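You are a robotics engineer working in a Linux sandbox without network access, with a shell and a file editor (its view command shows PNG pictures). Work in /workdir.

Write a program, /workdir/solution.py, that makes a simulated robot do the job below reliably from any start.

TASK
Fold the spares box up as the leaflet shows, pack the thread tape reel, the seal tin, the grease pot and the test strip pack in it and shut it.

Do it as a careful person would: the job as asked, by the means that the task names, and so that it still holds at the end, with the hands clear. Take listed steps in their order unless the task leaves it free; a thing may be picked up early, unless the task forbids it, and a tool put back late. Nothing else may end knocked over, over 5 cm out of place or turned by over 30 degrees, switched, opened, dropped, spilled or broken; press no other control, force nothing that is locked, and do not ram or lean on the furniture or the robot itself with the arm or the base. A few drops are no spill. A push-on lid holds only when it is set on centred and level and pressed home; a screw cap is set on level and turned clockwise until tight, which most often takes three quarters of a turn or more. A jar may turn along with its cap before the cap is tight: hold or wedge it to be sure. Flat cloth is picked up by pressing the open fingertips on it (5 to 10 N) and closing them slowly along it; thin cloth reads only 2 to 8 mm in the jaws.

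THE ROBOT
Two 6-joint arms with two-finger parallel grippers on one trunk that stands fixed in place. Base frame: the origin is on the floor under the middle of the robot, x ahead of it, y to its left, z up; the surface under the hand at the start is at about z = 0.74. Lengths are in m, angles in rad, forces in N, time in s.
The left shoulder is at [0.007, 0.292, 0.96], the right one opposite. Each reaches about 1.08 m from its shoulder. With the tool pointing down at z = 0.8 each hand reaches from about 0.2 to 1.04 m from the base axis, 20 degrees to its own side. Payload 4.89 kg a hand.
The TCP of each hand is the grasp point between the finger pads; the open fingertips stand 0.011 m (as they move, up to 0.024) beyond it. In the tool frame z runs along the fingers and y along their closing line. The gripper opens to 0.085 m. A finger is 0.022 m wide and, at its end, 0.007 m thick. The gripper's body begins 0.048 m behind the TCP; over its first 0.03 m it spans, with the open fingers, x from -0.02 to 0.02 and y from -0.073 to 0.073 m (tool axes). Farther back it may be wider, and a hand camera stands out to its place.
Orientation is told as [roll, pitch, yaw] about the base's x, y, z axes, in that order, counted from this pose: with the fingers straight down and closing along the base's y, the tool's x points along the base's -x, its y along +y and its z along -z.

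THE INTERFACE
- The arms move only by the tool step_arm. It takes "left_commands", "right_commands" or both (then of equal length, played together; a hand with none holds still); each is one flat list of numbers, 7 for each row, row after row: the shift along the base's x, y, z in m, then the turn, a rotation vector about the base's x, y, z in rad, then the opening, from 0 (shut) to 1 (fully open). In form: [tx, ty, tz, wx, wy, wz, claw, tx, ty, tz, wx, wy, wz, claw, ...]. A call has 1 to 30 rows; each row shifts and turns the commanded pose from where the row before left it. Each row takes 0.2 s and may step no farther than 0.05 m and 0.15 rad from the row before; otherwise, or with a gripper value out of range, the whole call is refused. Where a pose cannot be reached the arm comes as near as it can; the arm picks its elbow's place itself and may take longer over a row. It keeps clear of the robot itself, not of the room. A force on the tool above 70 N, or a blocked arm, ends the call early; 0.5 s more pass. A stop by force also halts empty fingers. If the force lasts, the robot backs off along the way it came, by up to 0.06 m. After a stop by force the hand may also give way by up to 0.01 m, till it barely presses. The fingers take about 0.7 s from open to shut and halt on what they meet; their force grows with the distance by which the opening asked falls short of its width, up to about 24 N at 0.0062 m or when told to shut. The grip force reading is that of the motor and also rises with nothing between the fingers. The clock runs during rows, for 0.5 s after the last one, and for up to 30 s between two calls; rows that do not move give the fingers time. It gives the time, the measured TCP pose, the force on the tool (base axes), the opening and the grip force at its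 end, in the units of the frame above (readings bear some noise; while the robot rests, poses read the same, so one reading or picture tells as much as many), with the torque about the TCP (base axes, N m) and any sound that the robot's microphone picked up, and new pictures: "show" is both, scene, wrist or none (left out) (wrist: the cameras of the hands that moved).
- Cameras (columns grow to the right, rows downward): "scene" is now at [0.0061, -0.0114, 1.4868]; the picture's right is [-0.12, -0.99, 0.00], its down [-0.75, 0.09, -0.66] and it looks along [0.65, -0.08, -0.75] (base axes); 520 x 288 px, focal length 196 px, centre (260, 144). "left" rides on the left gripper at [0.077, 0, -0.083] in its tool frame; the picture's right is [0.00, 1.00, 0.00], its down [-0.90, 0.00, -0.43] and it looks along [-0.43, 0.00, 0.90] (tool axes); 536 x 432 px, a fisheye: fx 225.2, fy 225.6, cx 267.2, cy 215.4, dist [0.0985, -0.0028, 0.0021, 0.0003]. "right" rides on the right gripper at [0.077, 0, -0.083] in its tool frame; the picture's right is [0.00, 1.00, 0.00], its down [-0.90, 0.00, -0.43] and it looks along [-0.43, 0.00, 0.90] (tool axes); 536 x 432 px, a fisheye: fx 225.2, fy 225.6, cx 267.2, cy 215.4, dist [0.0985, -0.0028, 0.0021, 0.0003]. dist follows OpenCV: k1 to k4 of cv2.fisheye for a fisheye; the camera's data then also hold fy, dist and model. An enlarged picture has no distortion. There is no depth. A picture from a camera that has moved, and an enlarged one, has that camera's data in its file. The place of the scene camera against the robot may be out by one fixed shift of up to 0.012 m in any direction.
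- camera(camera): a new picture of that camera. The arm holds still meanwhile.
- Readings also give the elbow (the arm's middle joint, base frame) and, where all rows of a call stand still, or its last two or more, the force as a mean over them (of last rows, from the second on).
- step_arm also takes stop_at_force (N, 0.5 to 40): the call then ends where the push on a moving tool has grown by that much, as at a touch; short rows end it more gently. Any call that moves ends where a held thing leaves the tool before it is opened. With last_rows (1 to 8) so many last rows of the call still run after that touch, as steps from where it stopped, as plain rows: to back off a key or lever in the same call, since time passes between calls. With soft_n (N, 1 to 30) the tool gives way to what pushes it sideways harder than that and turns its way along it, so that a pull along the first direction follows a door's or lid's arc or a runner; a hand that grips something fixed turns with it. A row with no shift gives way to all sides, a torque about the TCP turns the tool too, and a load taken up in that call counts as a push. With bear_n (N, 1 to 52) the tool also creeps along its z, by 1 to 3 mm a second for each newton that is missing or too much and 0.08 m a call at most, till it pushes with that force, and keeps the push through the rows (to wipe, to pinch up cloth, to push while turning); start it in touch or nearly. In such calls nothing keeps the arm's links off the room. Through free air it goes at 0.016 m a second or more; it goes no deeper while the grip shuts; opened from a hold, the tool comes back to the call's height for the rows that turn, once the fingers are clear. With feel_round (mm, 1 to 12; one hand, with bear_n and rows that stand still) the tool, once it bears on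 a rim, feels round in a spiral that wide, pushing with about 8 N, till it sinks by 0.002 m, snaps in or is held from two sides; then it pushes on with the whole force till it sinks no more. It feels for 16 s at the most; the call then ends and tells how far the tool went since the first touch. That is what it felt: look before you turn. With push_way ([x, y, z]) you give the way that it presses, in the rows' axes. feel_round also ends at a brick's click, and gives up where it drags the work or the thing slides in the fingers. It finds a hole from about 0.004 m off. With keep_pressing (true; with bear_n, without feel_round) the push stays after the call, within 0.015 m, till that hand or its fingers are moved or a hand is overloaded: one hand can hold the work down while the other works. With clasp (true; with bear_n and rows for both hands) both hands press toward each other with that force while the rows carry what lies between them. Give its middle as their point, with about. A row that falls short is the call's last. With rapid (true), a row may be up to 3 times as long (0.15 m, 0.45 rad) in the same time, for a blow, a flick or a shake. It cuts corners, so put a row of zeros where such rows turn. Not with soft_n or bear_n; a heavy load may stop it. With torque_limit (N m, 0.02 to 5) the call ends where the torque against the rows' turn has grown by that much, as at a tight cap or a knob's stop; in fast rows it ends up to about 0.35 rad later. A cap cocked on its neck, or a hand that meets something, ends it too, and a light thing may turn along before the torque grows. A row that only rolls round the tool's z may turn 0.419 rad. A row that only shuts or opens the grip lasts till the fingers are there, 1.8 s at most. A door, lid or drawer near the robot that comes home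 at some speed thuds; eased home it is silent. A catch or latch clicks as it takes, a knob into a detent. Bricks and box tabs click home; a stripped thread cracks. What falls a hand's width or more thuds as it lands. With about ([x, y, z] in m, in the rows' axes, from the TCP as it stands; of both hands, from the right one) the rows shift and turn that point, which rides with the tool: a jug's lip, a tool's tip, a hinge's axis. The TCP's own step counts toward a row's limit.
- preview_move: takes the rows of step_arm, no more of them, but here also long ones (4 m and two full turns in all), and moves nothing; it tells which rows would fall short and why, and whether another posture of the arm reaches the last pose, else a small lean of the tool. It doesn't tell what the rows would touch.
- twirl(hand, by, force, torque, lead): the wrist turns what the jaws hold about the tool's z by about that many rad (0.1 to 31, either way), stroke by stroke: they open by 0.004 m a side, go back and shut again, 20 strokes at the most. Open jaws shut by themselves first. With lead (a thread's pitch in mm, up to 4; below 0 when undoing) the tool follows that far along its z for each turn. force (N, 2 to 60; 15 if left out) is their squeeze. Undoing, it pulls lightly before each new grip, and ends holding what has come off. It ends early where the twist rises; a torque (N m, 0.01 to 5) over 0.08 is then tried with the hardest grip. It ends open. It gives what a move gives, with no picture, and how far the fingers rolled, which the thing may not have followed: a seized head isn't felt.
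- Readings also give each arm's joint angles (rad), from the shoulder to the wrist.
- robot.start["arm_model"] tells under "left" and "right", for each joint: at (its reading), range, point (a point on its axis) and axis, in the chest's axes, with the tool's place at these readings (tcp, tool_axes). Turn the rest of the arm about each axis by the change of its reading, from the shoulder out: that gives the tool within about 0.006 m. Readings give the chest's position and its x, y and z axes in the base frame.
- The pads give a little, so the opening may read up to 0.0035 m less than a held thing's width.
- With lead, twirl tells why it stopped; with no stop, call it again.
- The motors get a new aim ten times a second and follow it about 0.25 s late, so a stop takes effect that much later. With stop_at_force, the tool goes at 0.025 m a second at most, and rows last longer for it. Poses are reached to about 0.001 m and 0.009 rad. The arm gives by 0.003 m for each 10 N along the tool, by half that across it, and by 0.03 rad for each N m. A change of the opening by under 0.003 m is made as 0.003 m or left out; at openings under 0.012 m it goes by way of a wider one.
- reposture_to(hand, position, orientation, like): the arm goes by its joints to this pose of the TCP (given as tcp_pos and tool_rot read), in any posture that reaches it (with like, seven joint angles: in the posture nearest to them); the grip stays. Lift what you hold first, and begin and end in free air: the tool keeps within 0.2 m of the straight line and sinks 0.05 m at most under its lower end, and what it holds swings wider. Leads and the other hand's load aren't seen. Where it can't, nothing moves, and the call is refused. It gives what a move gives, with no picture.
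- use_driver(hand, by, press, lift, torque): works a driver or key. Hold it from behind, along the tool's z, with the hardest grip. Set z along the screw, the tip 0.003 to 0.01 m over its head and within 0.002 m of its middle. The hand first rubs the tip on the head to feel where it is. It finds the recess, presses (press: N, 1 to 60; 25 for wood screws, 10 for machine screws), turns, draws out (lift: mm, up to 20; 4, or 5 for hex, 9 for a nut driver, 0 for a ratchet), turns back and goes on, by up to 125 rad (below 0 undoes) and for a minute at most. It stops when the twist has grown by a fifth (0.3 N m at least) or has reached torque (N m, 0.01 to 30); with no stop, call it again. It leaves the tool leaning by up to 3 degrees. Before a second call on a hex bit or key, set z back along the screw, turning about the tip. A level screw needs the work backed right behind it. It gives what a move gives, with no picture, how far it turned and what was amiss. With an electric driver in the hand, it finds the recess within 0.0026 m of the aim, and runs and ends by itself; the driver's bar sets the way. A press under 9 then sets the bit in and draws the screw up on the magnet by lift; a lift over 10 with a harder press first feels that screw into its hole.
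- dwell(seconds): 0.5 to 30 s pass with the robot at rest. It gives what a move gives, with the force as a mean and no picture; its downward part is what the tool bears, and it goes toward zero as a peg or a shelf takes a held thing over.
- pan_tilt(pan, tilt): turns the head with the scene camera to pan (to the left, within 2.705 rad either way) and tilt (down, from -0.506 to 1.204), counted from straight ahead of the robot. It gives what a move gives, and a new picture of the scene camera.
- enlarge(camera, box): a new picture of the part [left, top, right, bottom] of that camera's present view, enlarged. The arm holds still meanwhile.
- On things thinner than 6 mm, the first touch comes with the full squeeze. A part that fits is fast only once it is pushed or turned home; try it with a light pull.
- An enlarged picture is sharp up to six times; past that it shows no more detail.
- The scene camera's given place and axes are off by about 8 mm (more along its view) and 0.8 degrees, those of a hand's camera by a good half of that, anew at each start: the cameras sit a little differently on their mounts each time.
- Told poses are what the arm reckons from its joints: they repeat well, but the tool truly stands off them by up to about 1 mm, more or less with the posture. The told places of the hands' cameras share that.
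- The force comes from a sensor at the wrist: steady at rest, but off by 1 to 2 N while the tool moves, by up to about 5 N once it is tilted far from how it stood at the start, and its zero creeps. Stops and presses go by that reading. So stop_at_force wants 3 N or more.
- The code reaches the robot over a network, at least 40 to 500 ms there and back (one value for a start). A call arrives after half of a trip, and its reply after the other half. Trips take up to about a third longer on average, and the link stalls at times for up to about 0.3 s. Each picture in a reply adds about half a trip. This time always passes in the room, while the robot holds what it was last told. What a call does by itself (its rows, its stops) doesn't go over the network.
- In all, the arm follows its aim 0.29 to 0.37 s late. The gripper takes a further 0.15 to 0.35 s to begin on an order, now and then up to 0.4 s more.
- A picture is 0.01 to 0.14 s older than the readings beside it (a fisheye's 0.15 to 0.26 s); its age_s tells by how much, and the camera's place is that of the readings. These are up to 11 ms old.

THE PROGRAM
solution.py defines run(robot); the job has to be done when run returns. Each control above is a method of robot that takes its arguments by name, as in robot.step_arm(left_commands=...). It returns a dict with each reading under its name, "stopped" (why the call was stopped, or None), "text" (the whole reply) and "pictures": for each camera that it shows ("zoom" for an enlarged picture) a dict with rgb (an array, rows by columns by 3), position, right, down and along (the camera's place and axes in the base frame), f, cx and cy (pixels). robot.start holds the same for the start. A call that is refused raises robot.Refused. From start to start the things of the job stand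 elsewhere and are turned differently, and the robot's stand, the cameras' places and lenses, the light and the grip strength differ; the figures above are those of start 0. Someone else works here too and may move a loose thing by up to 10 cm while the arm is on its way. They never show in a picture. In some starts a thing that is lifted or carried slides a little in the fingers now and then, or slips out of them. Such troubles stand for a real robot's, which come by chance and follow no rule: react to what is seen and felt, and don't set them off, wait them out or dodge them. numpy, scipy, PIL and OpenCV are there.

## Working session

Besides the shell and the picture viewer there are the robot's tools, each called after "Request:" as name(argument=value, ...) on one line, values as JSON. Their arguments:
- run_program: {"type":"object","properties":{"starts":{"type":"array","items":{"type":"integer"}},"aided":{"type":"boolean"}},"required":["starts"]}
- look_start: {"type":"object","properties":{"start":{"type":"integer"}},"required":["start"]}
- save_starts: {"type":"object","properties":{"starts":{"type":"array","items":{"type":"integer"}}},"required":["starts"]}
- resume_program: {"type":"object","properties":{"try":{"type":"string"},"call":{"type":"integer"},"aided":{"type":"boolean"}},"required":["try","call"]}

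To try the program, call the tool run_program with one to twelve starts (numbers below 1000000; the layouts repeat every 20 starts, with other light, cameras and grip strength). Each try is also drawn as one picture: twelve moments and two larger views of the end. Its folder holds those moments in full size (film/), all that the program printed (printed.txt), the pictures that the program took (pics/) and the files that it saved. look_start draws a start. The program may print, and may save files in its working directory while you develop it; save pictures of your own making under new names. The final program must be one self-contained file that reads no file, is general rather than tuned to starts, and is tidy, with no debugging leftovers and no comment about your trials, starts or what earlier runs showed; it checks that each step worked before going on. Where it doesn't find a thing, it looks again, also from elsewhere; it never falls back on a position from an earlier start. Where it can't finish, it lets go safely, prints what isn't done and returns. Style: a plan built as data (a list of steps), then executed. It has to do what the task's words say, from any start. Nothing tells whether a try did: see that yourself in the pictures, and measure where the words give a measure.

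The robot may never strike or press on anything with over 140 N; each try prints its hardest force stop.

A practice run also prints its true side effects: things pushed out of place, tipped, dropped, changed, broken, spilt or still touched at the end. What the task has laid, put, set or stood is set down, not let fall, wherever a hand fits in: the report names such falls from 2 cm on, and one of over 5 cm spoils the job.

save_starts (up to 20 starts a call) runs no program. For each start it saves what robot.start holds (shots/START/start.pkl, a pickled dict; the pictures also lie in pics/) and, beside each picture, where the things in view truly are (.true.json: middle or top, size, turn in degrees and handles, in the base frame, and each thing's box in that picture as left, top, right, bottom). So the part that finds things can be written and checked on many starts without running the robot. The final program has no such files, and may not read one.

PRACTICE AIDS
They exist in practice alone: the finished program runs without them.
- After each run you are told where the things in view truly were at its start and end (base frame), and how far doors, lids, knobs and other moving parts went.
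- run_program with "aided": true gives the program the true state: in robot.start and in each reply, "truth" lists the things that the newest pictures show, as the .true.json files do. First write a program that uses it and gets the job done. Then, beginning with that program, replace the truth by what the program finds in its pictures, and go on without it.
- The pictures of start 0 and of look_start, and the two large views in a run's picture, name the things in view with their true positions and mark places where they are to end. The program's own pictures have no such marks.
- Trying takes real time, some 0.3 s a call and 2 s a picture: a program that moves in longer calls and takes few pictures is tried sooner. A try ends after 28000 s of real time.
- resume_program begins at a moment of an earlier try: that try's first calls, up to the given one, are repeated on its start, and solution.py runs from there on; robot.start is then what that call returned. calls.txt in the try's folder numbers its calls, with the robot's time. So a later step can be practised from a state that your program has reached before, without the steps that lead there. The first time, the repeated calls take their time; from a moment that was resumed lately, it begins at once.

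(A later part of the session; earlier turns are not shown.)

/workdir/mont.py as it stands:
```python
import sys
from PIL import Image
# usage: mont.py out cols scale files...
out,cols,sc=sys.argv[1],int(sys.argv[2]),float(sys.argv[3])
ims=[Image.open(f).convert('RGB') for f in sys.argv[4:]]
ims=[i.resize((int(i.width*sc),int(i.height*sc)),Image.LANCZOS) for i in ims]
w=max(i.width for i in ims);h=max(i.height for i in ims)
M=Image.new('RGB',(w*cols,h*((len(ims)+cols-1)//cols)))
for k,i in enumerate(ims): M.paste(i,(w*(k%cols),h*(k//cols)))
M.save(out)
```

```bash
cd /workdir && cat src/d_job.py
```

```text
# ------------------------------------------------------------------------------ the work place

Hold = namedtuple("Hold", "hand y lean")
ASIDE = {"left": pose((0, 300, 170), (0, 25), -90, FULL_OPENING),
         "right": pose((0, -190, 130), (0, -25), 90, FULL_OPENING)}
ROUGH_POSE = {"x": 30, "y": 30, "yaw": 10}
NEAR_POSE = {"x": 8, "y": 8, "yaw": 3}
MIDDLE = 59.0
HOLDING_FORCE = 45.0


class Job:
    """What is known of the box and the spares, and moves and looks in the box's frame."""

    def __init__(self, robot):
        self.arms, self.eyes = Arms(robot), Eyes(robot)
        self.box = dict.fromkeys(("x", "y", "yaw", *PANELS), 0.0)
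        self.spares, self.bends = {}, {}
        self.goal = self.held = self.carried = None
        self.attempt = 0

    def world(self, p):
        return shifted(turned(p, self.box["yaw"]), (self.box["x"], self.box["y"], 0))

    def local(self, p):
        return turned(shifted(p, (-self.box["x"], -self.box["y"], 0)), -self.box["yaw"])

    def point(self, x, y, z):
        return self.world(pose((x, y, z)))[:3]

    def aim(self, hand):
        return self.local(self.arms.aim(hand))

    def tip(self, hand):
        return self.local(self.arms.measured(hand))[:3]

    def force(self, hand):
        return np.array(self.arms.reply[hand + "_contact_force"]) @ turn(Z, self.box["yaw"])

    def move(self, paths, **how):
        return self.arms.follow({hand: [self.world(p) for p in path] for hand, path in paths.items()}, **how)

    def go(self, hand, path, **how):
        return self.move({hand: path}, **how)

    def travel(self, targets, height=78):
        """Take hands straight up, across and straight down to their targets."""
        def raised(p):
            return shifted(p, max(height - p[2], 0) * Z)

        self.move({hand: [raised(self.aim(hand)), raised(p), p] for hand, p in targets.items()})

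    def hold(self, hold):
        """Pin the card to the table with one hand's shut fingers, or with none."""
        if hold == self.held:
            return
        if self.held and (not hold or hold.hand != self.held.hand):
            self.travel({self.held.hand: ASIDE[self.held.hand]})
        self.held = None
        if not hold:
            return
        hand, side = hold.hand, SIDE[hold.hand]
        above = pose((0, hold.y, 20), (0, side * hold.lean), -90 * side)
        self.travel({hand: shifted(above, 58 * Z)})
        self.look()
        self.travel({hand: above})
        self.go(hand, [shifted(above, (-5, 0, -28))], speed=30)
        if self.force(hand)[2] < 18 or self.tip(hand)[2] > 13:
            raise Trouble("the holding hand did not come to rest on the card")
        more = np.clip((HOLDING_FORCE - self.force(hand)[2]) / 2.1, 0, 9)
        self.go(hand, [shifted(self.aim(hand), more * np.array([-0.25, 0, -1]))], speed=30)
        self.held = hold
        self.look()
        if np.linalg.norm(self.tip(hand)[:2] - above[:2]) > 12:
            raise Trouble("the box has moved from under the holding hand")

    def find_box(self, middle, half, yaws=range(-180, 180, 5)):
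        """Search an enlarged scene picture for the box. Gives it and the share of its edges seen."""
        view = self.eyes.close_up(np.array([*middle[:2], 0]), 1.2 * half + 330)
        return fit_box([view], search_box(view, self.box, middle[:2], (half, half), yaws), ROUGH_POSE, (12, 8, 5, 3))

    def look(self, *creases):
        """Bring the box's place up to date, and measure the named creases afresh."""
        def settle(box):
            box = fit_box(views, box, NEAR_POSE, (8, 5, 3))[0]
            box.update(scan_creases(views, box, creases) if creases else {})
            return fit_box(views, box, {**NEAR_POSE, **{name: 4 for name in PANELS if box[name] > 15}}, (4, 3, 2))

        views = [self.eyes.close_up(self.point(0, MIDDLE, 20), 270), *map(self.eyes.view, HANDS)]
        fits = [settle(self.box)]
        for enough, reach, swing in ((0.35, 140, 45), (0.25, 240, 180)):
            if max(fit[1] for fit in fits) < enough:
                yaws = self.box["yaw"] + np.arange(-swing, swing, 3)
                fits.append(settle(self.find_box(self.point(0, 0, 0), reach, yaws)[0]))
        box, share = max(fits, key=lambda fit: fit[1])
        if share < 0.25:
            raise Trouble("the box does not look as it should")
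        self.box = box

    def check(self, wanted):
        """Look whether each crease stands within its wanted range of angles."""
        self.box.update({name: np.mean(limits) for name, limits in wanted.items()})
        self.look(*wanted)
        for name, (low, high) in wanted.items():
            if not low <= self.box[name] <= high:
                raise Trouble(f"the {name} stands at {self.box[name]:.0f} degrees")


# ------------------------------------------------------------------------------ getting ready

def survey(job):
    """Find the blank, the spares and the mat, and choose a spot with room to fold."""
    job.box, share = job.find_box((640, 30), 260)
    if share < 0.2:
        raise Trouble("the flat box was not found")
    middle = job.point(0, MIDDLE, 0)
    learn_cast(job.eyes.overview, job.box)
    for name in ITEMS:
        find_spare(job, name)
    tray = np.mean([seen.point for seen in job.spares.values()], axis=0)
    mat = find_mat(job.eyes.close_up(middle, 450)) or middle[0]
    x = np.clip(620, mat - 35, mat + 35)
    job.goal = np.array([x, max(30, tray[1] + np.sqrt(max(460 ** 2 - (x - tray[0]) ** 2, 0))), 0])


def square_up(job):
    """Drag and turn the blank under a fingertip of each hand, till its lid points to the left.

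    The card slips under the fingers, so they go farther than it has to.
    """
    def fingers(places):
        stances = (("left", 141, 3, 15 * heading(150)), ("right", -154, 0, 12 * heading(-135)))
        return {hand: [pose(middle + turn(Z, yaw) @ (0, reach, z + rise), lean) for middle, yaw, z in places]
                for hand, reach, rise, lean in stances}

    job.box = job.find_box(job.point(0, 0, 0), 200)[0]
    for _ in range(8):
        middle, yaw = job.point(0, MIDDLE, 0), wrap(job.box["yaw"])
        if abs(yaw) < 6 and np.linalg.norm(job.goal - middle) < 20:
            return
        swing = np.clip(-yaw, -72, 72)
        first, last = np.clip((yaw - 0.17 * swing, yaw + 1.17 * swing), -110, 60)
        end = middle + (job.goal - middle) / 0.88
        job.arms.follow(fingers([(middle, first, 70)]))
        job.box = job.find_box(middle, 160)[0]
        if np.linalg.norm(job.point(0, MIDDLE, 0) - middle) < 20 and abs(wrap(job.box["yaw"] - yaw)) < 8:
            job.arms.follow(fingers([(middle, first, 12)]))
            job.arms.follow(fingers([(middle, first, -8)]), speed=30, wait=0.2)
            job.arms.follow(fingers([(end, a, -8) for a in np.linspace(first, last, 12)]), speed=120)
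            job.arms.follow(fingers([(end, last, 70)]))
            job.box = job.find_box(end, 160)[0]
    raise Trouble("the blank could not be turned square")


def calibrate(job):
    """See the flat blank from five places, which gives its exact pose and each camera's error."""
    views = []
    for x, y, z, lean, spin, opening in ((60, 150, 160, 0, 0, FULL_OPENING), (0, 120, 130, 15, -110, 0)):
        job.move({hand: [pose((x, MIDDLE + side * y, z), (0, side * lean), side * spin, opening)]
                  for hand, side in SIDE.items()}, wait=0.4)
        views += map(job.eyes.view, HANDS)
    job.box = job.find_box(job.point(0, 0, 0), 140)[0]
    scene = job.eyes.close_up(job.point(0, MIDDLE, 0), 280)
    errors = [camera.error for camera in job.eyes.cameras.values()]
    box = search_box(views[0], job.box, job.point(0, 0, 0)[:2], (50, 50), [job.box["yaw"]])
    scene.camera.error[:3] += ((box["x"], box["y"], 0) - job.point(0, 0, 0)) @ scene.told_axes
    box, share = fit_box([*views, scene], box, ROUGH_POSE, (16, 12, 8, 5, 3, 3, 2), errors)
    if share < 0.55:
        for error in errors:
            error[:] = 0
        raise Trouble("the cameras do not agree on where the blank lies")
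    job.box = box
    for view in (*views[:2], scene):
        learn_cast(view, box)


# ------------------------------------------------------------------------------ folding

class Crease(namedtuple("Crease", "x y azimuth spin")):
    """Poses of shut fingers whose side works on a panel; flat, the panel lies toward `azimuth`."""

    def at(self, out, z, tilt=0.0, ease=(0, 0), opening=0.0):
        """The fingers' inner corner `out` beyond the crease and at height z, leaning outward by `tilt`."""
        way = heading(self.azimuth)
        lean = tilt * way[:2] + ease
        return pose((self.x, self.y, z) + out * way + FINGER * leaning(lean) @ way, lean, self.spin, opening)

    def arc(self, radius, angles, tilt=0.0, ease=(0, 0)):
        """The corner on the panel's outer face as that swings through the angles."""
        half = CARD / 2
        return [self.at(r * cos(a) + half * sin(a), half + r * sin(a) - half * cos(a), tilt, ease)
                for r, a in np.broadcast(radius, angles)]


def bend_for(job, name, bend):
    """Card springs back, so it is bent past its place; farther each time that it came back too far."""
    job.bends[name] = job.bends[name] + 9 * (job.box[name] > 0.3 * bend) if name in job.bends else bend
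    return job.bends[name]


def pry(job, hand, crease, width, push):
    """Get a flat panel's edge off the table: press on its cut edge and take it up by friction."""
    def bitten(bite, z):
        # An arm that pulls toward its own shoulder rides up as it gives.
        return at(width - bite, table + z - max(ride * bite, ride * bite / 2), 2)

    def pressure():
        return (job.force(hand) - idle) @ way

    at, way, bite = crease.at, heading(crease.azimuth), 7.0
    job.travel({hand: at(width + 8, 20)})
    job.go(hand, [at(width + 8, 8)], wait=0.4)
    idle = job.force(hand)
    job.go(hand, [at(width + 8, -2.2)], speed=25, wait=0.2)
    table = job.tip(hand)[2] - 0.3
    ride = 0.33 * way @ unit(job.tip(hand) - job.local(pose((0, SIDE[hand] * SHOULDER, 0)))[:3])
    job.go(hand, [at(width + 7, table), at(width, table), bitten(bite, 0)], speed=15, wait=0.4)
    for z in (0, 3):
        bite += np.clip((push - pressure()) / 2.2, 0, 6)
        job.go(hand, [bitten(bite, 0), bitten(bite, z)], speed=15, wait=0.4)
    if pressure() < 8:
        raise Trouble("the fingers did not meet the card's edge")
    bite += np.clip((push - pressure()) / 2, 0, 3)
    angles = np.arange(5, 51, 5)
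    radii = width - bite * np.interp(angles, (25, 50), (1, 0.7))
    job.go(hand, [shifted(p, bitten(bite, 1.8)[2] * Z) for p in crease.arc(radii, angles, 2)], speed=25, wait=1.0)
    lifted = pressure() > 2.5
    job.go(hand, [at(width + 3, radii[-1] * sin(50))], speed=60)
    if not lifted:
        raise Trouble("the card's edge slipped off the fingers")


# How a flat panel of that `width` is folded: its edge is pried up with `push` N, `offset` along y
# from the crease's point, and it is bent to `bend` degrees with the hand leaning by `ease`.
Fold = namedtuple("Fold", "crease width push offset bend ease")


def fold_panel(job, name, hand, fold):
    """Raise a panel off the table, bend it over and wait for the crease to set."""
    crease, width, push, offset, bend, ease = fold
    at, radius = crease.at, 0.73 * width
    if job.box[name] < 10:
        pry(job, hand, crease._replace(y=crease.y + offset), width, push + 2 * job.attempt)
        job.box[name] = 22
        job.go(hand, [at(width + 12, 25)], speed=100)
        job.look()
    else:
        job.travel({hand: at(width + 12, 25)})
    bend = bend_for(job, name, bend)
    under = [at(width + 6, 2), at(width - 4, 2), at(0.6 * width, 0.45 * width)]
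    job.go(hand, under + crease.arc(radius, np.linspace(62, bend, 9), ease=ease), speed=60, wait=4.6)
    job.go(hand, crease.arc(radius, np.linspace(bend, 0.37 * bend, 6), ease=ease) + [at(width, 80, ease=ease)], speed=100)


def fold_ear(job, name, hand, corner, bend):
    """Sweep an ear round its upright crease; `corner` gives the signs of x and y there."""
    (sx, sy), radius = corner, 36.0
    slope = job.box[PANELS[name].parent] + 3
    pivot = np.array([sx * HALF_WIDTH, sy * 68, 0]) + 6 * sx * cos(slope) * X
    upright = pose(9 * Z, (0, 8 * SIDE[hand]), 0 if hand == "left" else 90)

    def at(angle):
        along = sy * cos(angle) * Y - sx * sin(slope) * sin(angle) * X
        normal = sy * sin(angle) * Y + sx * sin(slope) * cos(angle) * X
        clearance = CARD / 2 + np.abs(normal @ attitude(upright)[:, :2]) @ (FINGER, FINGER + 1)
        return shifted(upright, pivot + radius * along + clearance * normal)

    bend = bend_for(job, name, bend)
    job.travel({hand: shifted(at(0), 22 * sx * X)})
    job.go(hand, [at(a) for a in np.linspace(0, bend, 11)], speed=70, wait=3.6)
    back = [at(a) for a in np.linspace(bend, 0.4 * bend, 6)]
    job.go(hand, back + [shifted(back[-1], 72 * Z)], speed=100)


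def raise_front_wall(job):
    """Lift the front wall by the corner that the creased inner wall makes, and push it upright."""
    front = Crease(0, -HALF_DEPTH, -90, 90)
    job.travel({"right": front.at(88, 6)})
    job.go("right", [front.at(62, -0.3), front.at(47, -0.6)], speed=40, wait=0.2)
    job.go("right", front.arc(47, (10, 20, 30, 40)), speed=30)
    job.go("right", [front.at(20, 32), front.at(4, 32)], speed=40, wait=1)
    job.go("right", [front.at(30, 27), front.at(70, 30, 10), front.at(95, 60, 20)], speed=80)


def jaws(outer, inner):
    """The open right hand astride the front wall; its fingertips as (beyond the crease, height)."""
    (out, z), (across, rise) = np.mean([outer, inner], axis=0), np.subtract(inner, outer)
    opening = np.hypot(across, rise)
    p = pose((-30, -HALF_DEPTH - out, z), (-8, -np.degrees(np.arctan2(rise, -across))), 0, opening)
    p[5] = p[4] / 14
    return shifted(p, -shortening(opening) * attitude(p)[:, 2])


def roll_over(job):
    """One finger backs the front wall while the other curls the inner wall down over the ears;
    then the left hand presses on the wall top, so that the tabs drop into their slots."""
    def presser(z):
        return pose((55, -70, z), (15, 18), -135)

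    job.travel({"right": jaws((85, 35), (53, 73))}, height=60)
    job.go("right", [jaws((65, 22), (36, 63)), jaws((30, 25), (1, 66))], speed=60)
    job.go("right", [jaws((5, 33), (-24, 72)), jaws((3, 31), (-29, 61)), jaws((1, 30), (-31, 52)),
                     jaws((0, 27), (-31, 41)), jaws((0, 22), (-29, 29)), jaws((0, 16), (-27, 19))], speed=25, rate=20)
    for _ in range(3):
        # The jaws rise as they shut, which lifts the tabs over the floor.
        job.go("right", [jaws((1, 9), (-25, 9))], speed=15, rate=20, wait=0.4)
        for z, inner in ((12, -19), (15, -14), (19, -7)):
            job.go("right", [jaws((1, z), (inner, z))], speed=10)
        job.go("right", [jaws((1, 15), (-7, 15))], speed=10)
        if job.arms.opening("right") < 13:
            break
        job.go("right", [jaws((3, 15), (-27, 15))], wait=0.6)
    job.held = None
    job.travel({"left": shifted(job.aim("left"), (45, 10, 95))})
    job.go("left", [shifted(presser(85), (15, 60, 0)), presser(66)])
    job.go("left", [presser(36)], speed=25, wait=0.2)
    job.go("right", [jaws((10, 15), (-24, 15))], wait=1.0)
    job.go("right", [jaws((10, 62), (-24, 62))], speed=80)
    job.move({"left": [presser(85), shifted(presser(110), 150 * Y)], "right": [jaws((70, 90), (36, 90))]})
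    job.travel(ASIDE)
    for name in ("near side", "far side", "near front ear", "far front ear", "wall top", "inner wall"):
        job.box[name] = 89


def check_locked(job):
    """The front wall has to stand upright by itself, with both tabs in their slots."""
    job.check({"front wall": (82, 96)})
    if job.arms.clicks < 2:
        raise Trouble("the two tabs were not heard to click home")


def raise_back_wall(job):
    """Lift the lid by a wing, then push from behind till the back wall stands against the ears."""
    def wing(angle, opening=0.0, back=0.0):
        p = pose((0, HALF_DEPTH, 1.5) + turn(X, angle) @ (-76, 115, 15), (3, 25 - angle), -90, opening)
        return shifted(p, back * attitude(p)[:, 2])

    if job.box["back wall"] < 14:
        job.travel({"left": wing(0, 30, 60)})
        job.go("left", [wing(0, 30)], speed=100)
        job.go("left", [wing(0)], wait=0.8)
        job.go("left", [wing(a) for a in range(5, 56, 5)], rate=30, wait=1.0)
        job.go("left", [wing(a) for a in range(50, 24, -5)], rate=30)
        job.go("left", [wing(25, 30)], wait=0.6)
        job.go("left", [wing(25, 30, 70), BACK.at(200, 150, 30)])
        job.check({"back wall": (14, 32)})
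    job.go("left", [BACK.at(200, 150, 30), BACK.at(200, 35, 30), BACK.at(155, 38, 35)])
    job.go("left", BACK.arc((150, 148, 145, 130, 110, 90, 75), (25, 40, 55, 68, 80, 86, 91), 35), speed=120, wait=3)
    job.go("left", BACK.arc((110, 145, 160, 220), (75, 55, 33, 30), 35), speed=150)


BACK = Crease(0, HALF_DEPTH, 90, -90)


# ------------------------------------------------------------------------------ packing

TRAY = 4.0
GRIP_HEIGHT = 8.0


def find_spare(job, name):
    """Look for a spare where it was last seen, then over the whole right half of the table."""
    def views():
        if name in job.spares:
            yield job.eyes.close_up(job.spares[name].point, 260), job.spares[name].point
        for point in ((620, -350, 0), (800, -350, 0), (620, -50, 0), (450, -350, 0)):
            yield job.eyes.close_up(np.array(point), 330), point
        for point in ((620, -350, 200), (620, -150, 200)):
            job.travel({"right": job.local(pose(point, opening=FULL_OPENING))})
            yield job.eyes.view("right"), point

    for view, point in views():
        seen = find_item(view, ITEMS[name], point, 240, TRAY)
        if seen:
            job.spares[name] = seen
            return seen
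    raise Trouble(f"the {name} was not found")


def in_box(job, point):
    """A world point's x and y in the box's frame."""
    return job.local(pose(point))[:2]


def grip_for(job, name):
    """The right hand on a spare: across the pack's width, or where a round thing has most room."""
    item, seen = ITEMS[name], job.spares[name]
    middle = in_box(job, seen.point)
    others = np.array([in_box(job, other.point) for other in job.spares.values() if other is not seen])

    def room(spin):
        fingers = middle + np.outer((-1, -0.7, 0.7, 1), (item.size[0] / 2 + 16) * heading(spin + 90)[:2])
        gaps = (np.linalg.norm(points[:, None] - fingers, axis=2).min() - radius
                for points, radius in ((others, 25), (EDGES["floor"][0][:, :2], 3)))
        return min(*gaps, 35) - 0.05 * abs(spin - item.spin)

    is_round = item.size[0] == item.size[1]
    spin = max(range(0, 136, 15), key=room) if is_round else 45 + wrap(seen.yaw - job.box["yaw"] - 45, 180)
    return pose((*middle, GRIP_HEIGHT - shortening(item.size[0])), spin=spin)


def opened(p, opening):
    return np.array([*p[:6], opening])


def spot(job, name, point, half):
    """A spare near a point, by the right hand's camera or, where glare spoils that, by the scene camera."""
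    return (find_item(job.eyes.view("right"), ITEMS[name], point, half, TRAY)
            or find_item(job.eyes.close_up(point, 220), ITEMS[name], point, half, TRAY))


def sight(job, name):
    """Hover over a spare till it is seen right below the hand."""
    for _ in range(4):
        expected = job.spares[name].point
        job.travel({"right": opened(shifted(grip_for(job, name), 70 * Z), FULL_OPENING)}, height=70)
        job.go("right", [job.aim("right")], wait=0.2)
        seen = spot(job, name, expected, 110)
        job.spares[name] = seen or find_spare(job, name)
        if seen and np.linalg.norm(seen.point - expected) < 15:
            return grip_for(job, name)
    raise Trouble(f"the {name} was not seen from close by")


def set_down(job):
    """Lower the carried spare till it rests on something, let go and rise."""
    width, above = ITEMS[job.carried].size[0], job.aim("right")
    lowest = GRIP_HEIGHT - TRAY - shortening(width)
    job.go("right", [shifted(above, (lowest - above[2]) * Z)], speed=25, stop_at_force=5)
    free = opened(job.aim("right"), width + 8)
    job.go("right", [free], wait=0.8)
    job.carried = None
    job.go("right", [shifted(free, (75 - free[2]) * Z)], speed=120)


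def lies_in_place(job, name, within):
    return np.abs(in_box(job, job.spares[name].point) - ITEMS[name].place).max() < within


def pack(job, name):
    """Take a spare, carry it low over the front wall and set it down on the box's floor."""
    item = ITEMS[name]
    width = item.size[0]

    def carry(path, **how):
        job.go("right", [opened(p, width - item.squeeze) for p in path], **how)
        gripped = job.arms.opening("right") > width - item.squeeze + 0.8
        job.carried = name if gripped else None
        if not gripped:
            raise Trouble(f"the {name} is not in the hand")

    grip = sight(job, name)
    if lies_in_place(job, name, 5):
        return
    wide = width + (22 if np.linalg.norm(grip[:2]) > 100 else 10)
    job.go("right", [opened(shifted(grip, 60 * Z), wide)], wait=0.6)
    job.go("right", [opened(shifted(grip, 25 * Z), wide)])
    if job.go("right", [opened(grip, wide)], speed=25, stop_at_force=6) and job.tip("right")[2] > grip[2] + 6:
        raise Trouble(f"the fingers came down on something by the {name}")
    carry([grip], wait=1.0)
    carry([shifted(grip, (28 if wide > width + 10 else 60) * Z)], speed=80)
    job.look()
    above = pose((*item.place, grip[2] + 60), spin=item.spin)
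    before = shifted(above, (-HALF_DEPTH - 60 - above[1]) * Y)
    carry([before if grip[1] < before[1] else shifted(grip, 60 * Z), above], speed=150, wait=0.4)
    in_hand = find_item(job.eyes.view("right"), item, job.point(*above[:3]), 20, TRAY + 60)
    if in_hand:
        above[:2] -= in_box(job, in_hand.point) - job.tip("right")[:2]
    carry([above, shifted(above, -36 * Z)], speed=100)
    set_down(job)
    job.go("right", [opened(job.aim("right"), FULL_OPENING)], wait=0.8)
    job.spares[name] = spot(job, name, job.point(0, 0, 0), 70) or job.spares[name]
    if not lies_in_place(job, name, 5):
        raise Trouble(f"the {name} is not seen at its place in the box")


def count_spares(job):
    """Look into the box once more, and pack again whatever is missing or in the way of the lid."""
    for name in ITEMS:
        job.travel({"right": pose((0, -20, 80), spin=90, opening=FULL_OPENING)})
        job.spares[name] = spot(job, name, job.point(0, 0, 0), 70) or find_spare(job, name)
        if not lies_in_place(job, name, 8):
            pack(job, name)


# ------------------------------------------------------------------------------ shutting

def front_fingers(out, z, tilt):
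    """The right hand's two fingers side by side, their inner corners `out` before the box's middle."""
    p = Crease(0, 0, -90, 90).at(out, z, tilt, opening=51)
    return shifted(p, -shortening(51) * attitude(p)[:, 2])


def on_lid(angle, radius):
    return shifted(BACK.arc(radius, [90 + angle], 35 - 0.08 * angle)[0], (0, -0.5, WALL))


def tuck_flap(job):
    """Push the lid over while the right hand backs the box, and steer its flap in behind the front wall."""
    def on_flap(lid, flap, gap=-2.0):
        state = {**job.box, "x": 0, "y": 0, "yaw": 0, "back wall": 91, "lid": lid, "flap": flap}
        rot, shift = panel_frames(state)["flap"]
        _, y, z = rot @ (0, FLAP_CREASE + 22, -gap) + shift
        return front_fingers(-y, z, 16)

    job.go("right", [front_fingers(90, 39, 35), front_fingers(74, 39, 35)])
    if job.box["lid"] < 20:
        upright = BACK.arc((220, 155, 145, 130, 110, 90, 75), (30, 30, 55, 68, 80, 86, 92), 35)
    else:
        upright = BACK.arc((120, 70, 50, 46, 44), (30, 25, 50, 70, 88), 35)
    job.go("left", upright, speed=90)
    job.go("left", [on_lid(a, 26 + 0.35 * a) for a in (10, 20, 30, 40, 50, 60, 66)], speed=40, wait=0.2)
    job.go("right", [front_fingers(105, 48, 25), front_fingers(110, 80, 16)], speed=60)
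    job.box["back wall"] = 91
    job.check({"lid": (58, 74)})
    lid = np.clip(job.box["lid"], 64, 69)
    drift = job.aim("left") - on_lid(lid, 49)
    job.go("right", [on_flap(lid, 62, 14), *(on_flap(lid, a) for a in (62, 75, 90, 105, 120))], speed=30, wait=0.4)
    job.move({"left": [on_lid(a, 49) + drift for a in (70, 73, 75)],
              "right": [on_flap(71, 118), on_flap(76, 113)]}, speed=15, wait=0.2)
    job.go("right", [front_fingers(67, 59, 16), front_fingers(72, 100, 0), front_fingers(38, 100, 0)], speed=80)
    job.go("left", [on_lid(79, 49) + drift], speed=20)


def shut(job):
    """Tuck the flap in unless it is in already, press the lid home and let its creases set."""
    ajar = job.box["back wall"] + job.box["lid"] > 168
    job.box["flap"] = 90 if ajar else 63
    job.travel({"right": front_fingers(110, 70, 35)})
    job.look()
    if not ajar:
        tuck_flap(job)
    job.travel({"right": front_fingers(38, 100, 0)}, height=96)
    job.go("right", [front_fingers(40, 45, 0)], speed=20, wait=0.4, stop_at_force=10 + 3 * job.attempt)
    if job.tip("right")[2] + shortening(51) > WALL + CARD + 4:
        raise Trouble("the lid did not go home")
    job.go("left", [shifted(job.aim("left"), (0, 6, 12))], speed=10, wait=6)
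    job.go("right", [front_fingers(38, 50, 0), front_fingers(38, 60, 0)], speed=6)
    job.travel(ASIDE, height=100)
    job.move({hand: [ASIDE[hand]] for hand in HANDS}, wait=4)


def check_shut(job):
    """Look whether the lid lies level on the box, with its blue print along the front wall."""
    job.box["flap"] = 87
    job.check({"back wall": (81, 94), "lid": (85, 100)})
    view = job.eyes.close_up(job.point(0, 0, WALL), 200)
    band = view.project(np.array([[job.point(x, -48, WALL + CARD) for x in range(-60, 61, 10)]]))
    printed = np.mean(view.sample(colour_mask(view, (200, 250), 0.15), band) > 0.5) > 0.5
    if job.box["back wall"] + job.box["lid"] < 176 or not printed:
        raise Trouble("the lid does not lie level on the box")
```

```bash
cd /workdir && for s in 1000 1001 1002 1003 1004 1005 1006 1007 1008 1009; do echo $s $(ls runs/055_start$s/pics/*.png | tail -14 | xargs -n1 basename); done
```

```text
1000 425_right.png 426_zoom.png 429_right.png 431_right.png 433_zoom.png 434_left.png 435_right.png 440_zoom.png 441_left.png 442_right.png 455_zoom.png 456_left.png 457_right.png 458_zoom.png
1001 405_right.png 406_zoom.png 409_right.png 411_right.png 413_zoom.png 414_left.png 415_right.png 420_zoom.png 421_left.png 422_right.png 435_zoom.png 436_left.png 437_right.png 438_zoom.png
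1002 390_right.png 391_zoom.png 393_right.png 395_right.png 397_zoom.png 398_left.png 399_right.png 405_zoom.png 406_left.png 407_right.png 420_zoom.png 421_left.png 422_right.png 423_zoom.png
1003 389_right.png 390_zoom.png 392_right.png 394_right.png 396_zoom.png 397_left.png 398_right.png 403_zoom.png 404_left.png 405_right.png 419_zoom.png 420_left.png 421_right.png 422_zoom.png
1004 387_right.png 389_right.png 391_right.png 393_right.png 396_zoom.png 397_left.png 398_right.png 403_zoom.png 404_left.png 405_right.png 418_zoom.png 419_left.png 420_right.png 421_zoom.png
1005 462_right.png 463_zoom.png 465_right.png 467_right.png 469_zoom.png 470_left.png 471_right.png 477_zoom.png 478_left.png 479_right.png 492_zoom.png 493_left.png 494_right.png 495_zoom.png
1006 412_right.png 413_zoom.png 415_right.png 417_right.png 419_zoom.png 420_left.png 421_right.png 426_zoom.png 427_left.png 428_right.png 441_zoom.png 442_left.png 443_right.png 444_zoom.png
1007 397_right.png 398_zoom.png 400_right.png 402_right.png 404_zoom.png 405_left.png 406_right.png 411_zoom.png 412_left.png 413_right.png 426_zoom.png 427_left.png 428_right.png 430_zoom.png
1008 459_right.png 460_zoom.png 462_right.png 464_right.png 466_zoom.png 467_left.png 468_right.png 473_zoom.png 474_left.png 475_right.png 488_zoom.png 489_left.png 490_right.png 491_zoom.png
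1009 415_right.png 416_zoom.png 418_right.png 420_right.png 422_zoom.png 423_left.png 424_right.png 429_zoom.png 430_left.png 431_right.png 444_zoom.png 445_left.png 446_right.png 447_zoom.png
```

```bash
cd /workdir && python3 mont.py /tmp/inside.png 4 0.7 runs/055_start1000/pics/431_right.png runs/055_start1001/pics/411_right.png runs/055_start1002/pics/395_right.png runs/055_start1003/pics/394_right.png runs/055_start1004/pics/393_right.png runs/055_start1005/pics/467_right.png runs/055_start1006/pics/417_right.png runs/055_start1007/pics/402_right.png runs/055_start1008/pics/464_right.png runs/055_start1009/pics/420_right.png && python3 mont.py /tmp/ends.png 4 0.45 $(for s in 1000 1001 1002 1003 1004 1005 1006 1007 1008 1009; do ls runs/055_start$s/pics/*.png | tail -1; done) && python3 -c "
from PIL import Image
print(Image.open('/tmp/inside.png').size, Image.open('/tmp/ends.png').size)"
```

```text
(1500, 906) (936, 387)
```

View /tmp/inside.png

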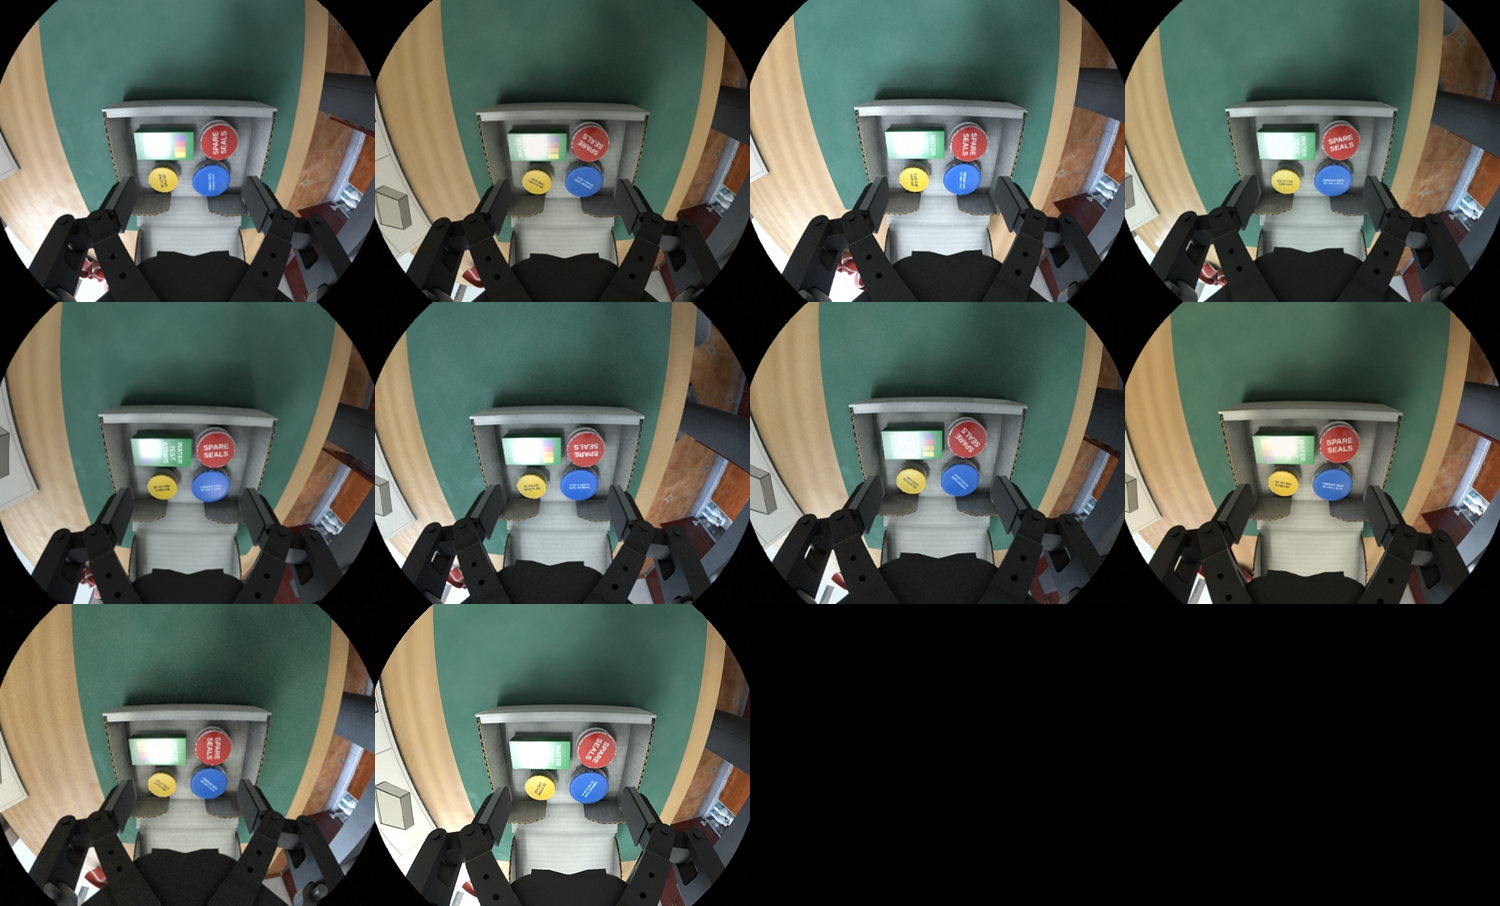

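```bash
cd /workdir && python3 mont.py /tmp/ends.png 3 1.0 $(for s in 1000 1001 1002 1003 1004 1005 1006 1007 1008 1009; do ls runs/055_start$s/pics/*.png | tail -1; done); ls runs/055_start1000/film
```

```text
00_0s.png
01_22s.png
02_57s.png
03_87s.png
04_121s.png
05_181s.png
06_228s.png
07_316s.png
08_391s.png
09_486s.png
10_668s.png
11_736s.png
```

View /tmp/ends.png

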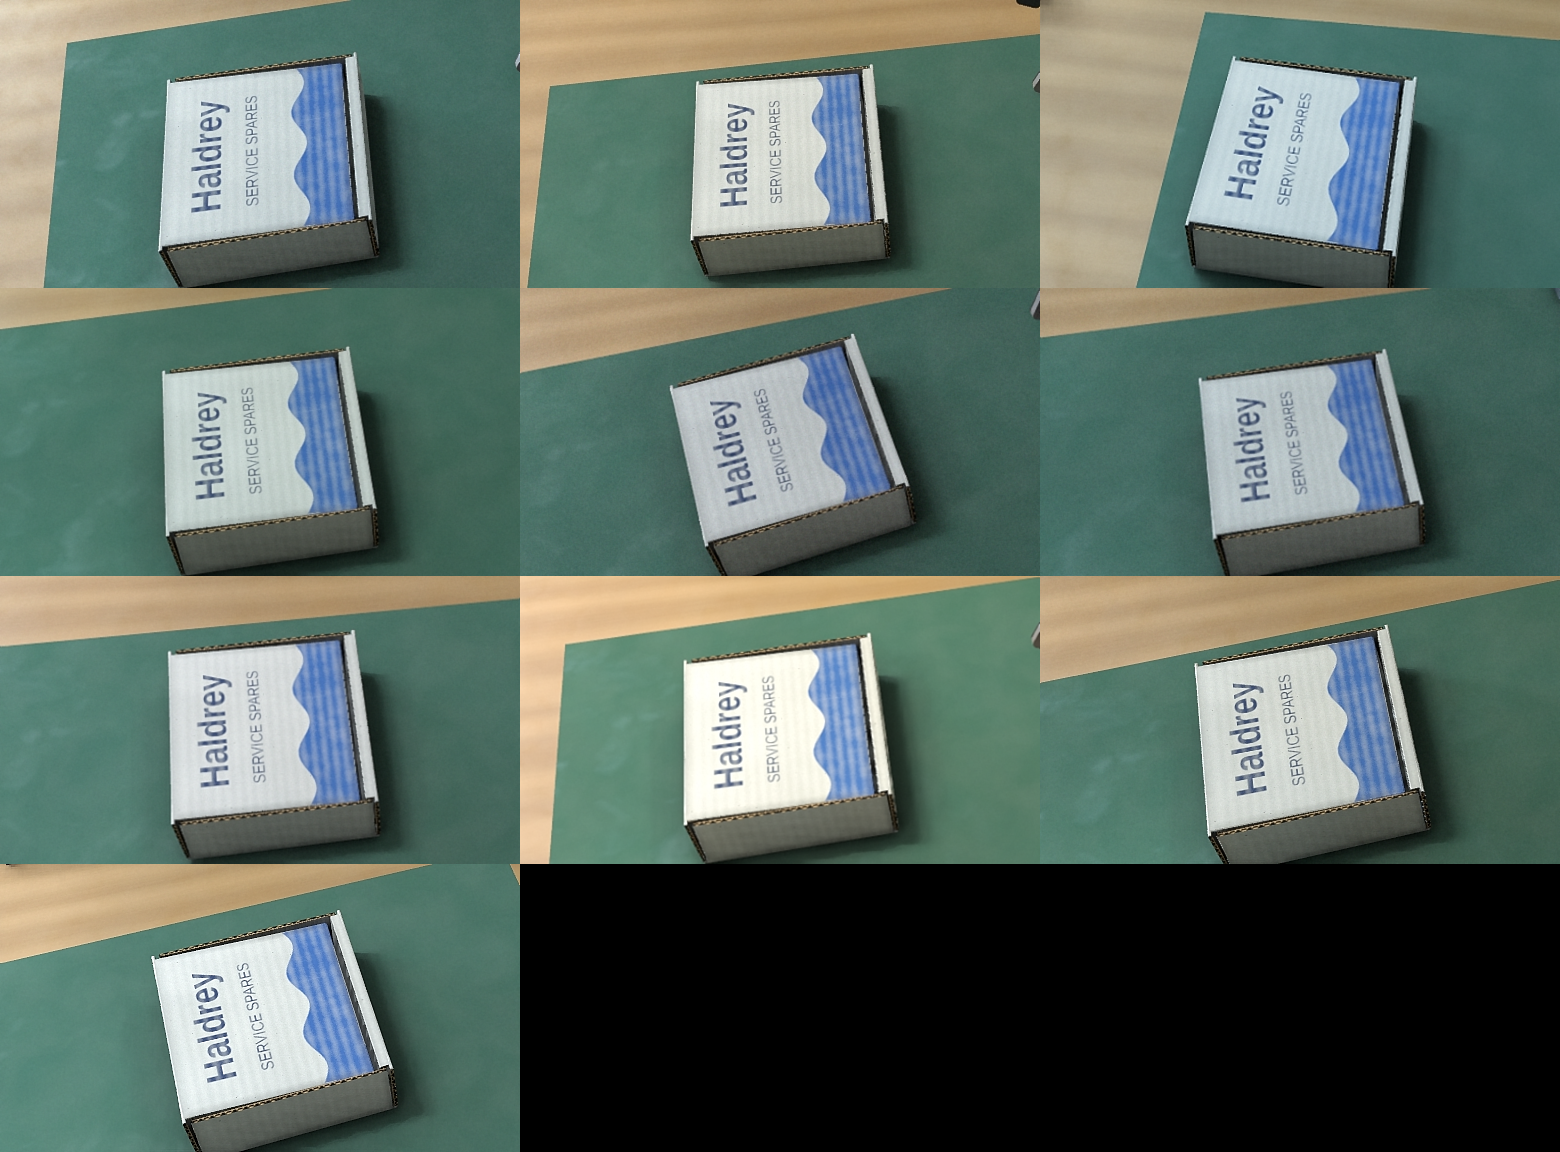

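```bash
cd /workdir; ls *.png /tmp/*leaf* 2>/dev/null | head -30; ls runs | head -20; for d in $(ls runs | head -4); do echo $d; ls runs/$d/pics | grep png | head -20; done
```

```text
002_start10
003_start10
004_start2
005_start2
006_start2
007_start2
008_start2
009_start9
010_start9
011_start9
012_start9
013_start9
014_start9
015_start9
016_start9
017_start9
018_start9
019_start9
020_start9
021_start9
002_start10
000_left.png
000_right.png
000_scene.png
001_left.png
001_scene.png
002_zoom.png
003_zoom.png
004_zoom.png
005_left.png
005_scene.png
006_zoom.png
003_start10
000_left.png
000_right.png
000_scene.png
002_zoom.png
003_zoom.png
004_zoom.png
005_zoom.png
006_zoom.png
007_left.png
009_zoom.png
010_zoom.png
011_zoom.png
012_zoom.png
013_left.png
013_scene.png
014_zoom.png
015_zoom.png
016_zoom.png
017_zoom.png
004_start2
000_left.png
000_right.png
000_scene.png
010_zoom.png
019_zoom.png
024_zoom.png
029_zoom.png
032_zoom.png
035_zoom.png
037_zoom.png
040_zoom.png
042_zoom.png
045_zoom.png
047_zoom.png
050_zoom.png
052_zoom.png
055_zoom.png
058_zoom.png
005_start2
000_left.png
000_right.png
000_scene.png
024_left.png
029_zoom.png
033_zoom.png
038_zoom.png
043_zoom.png
045_zoom.png
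```

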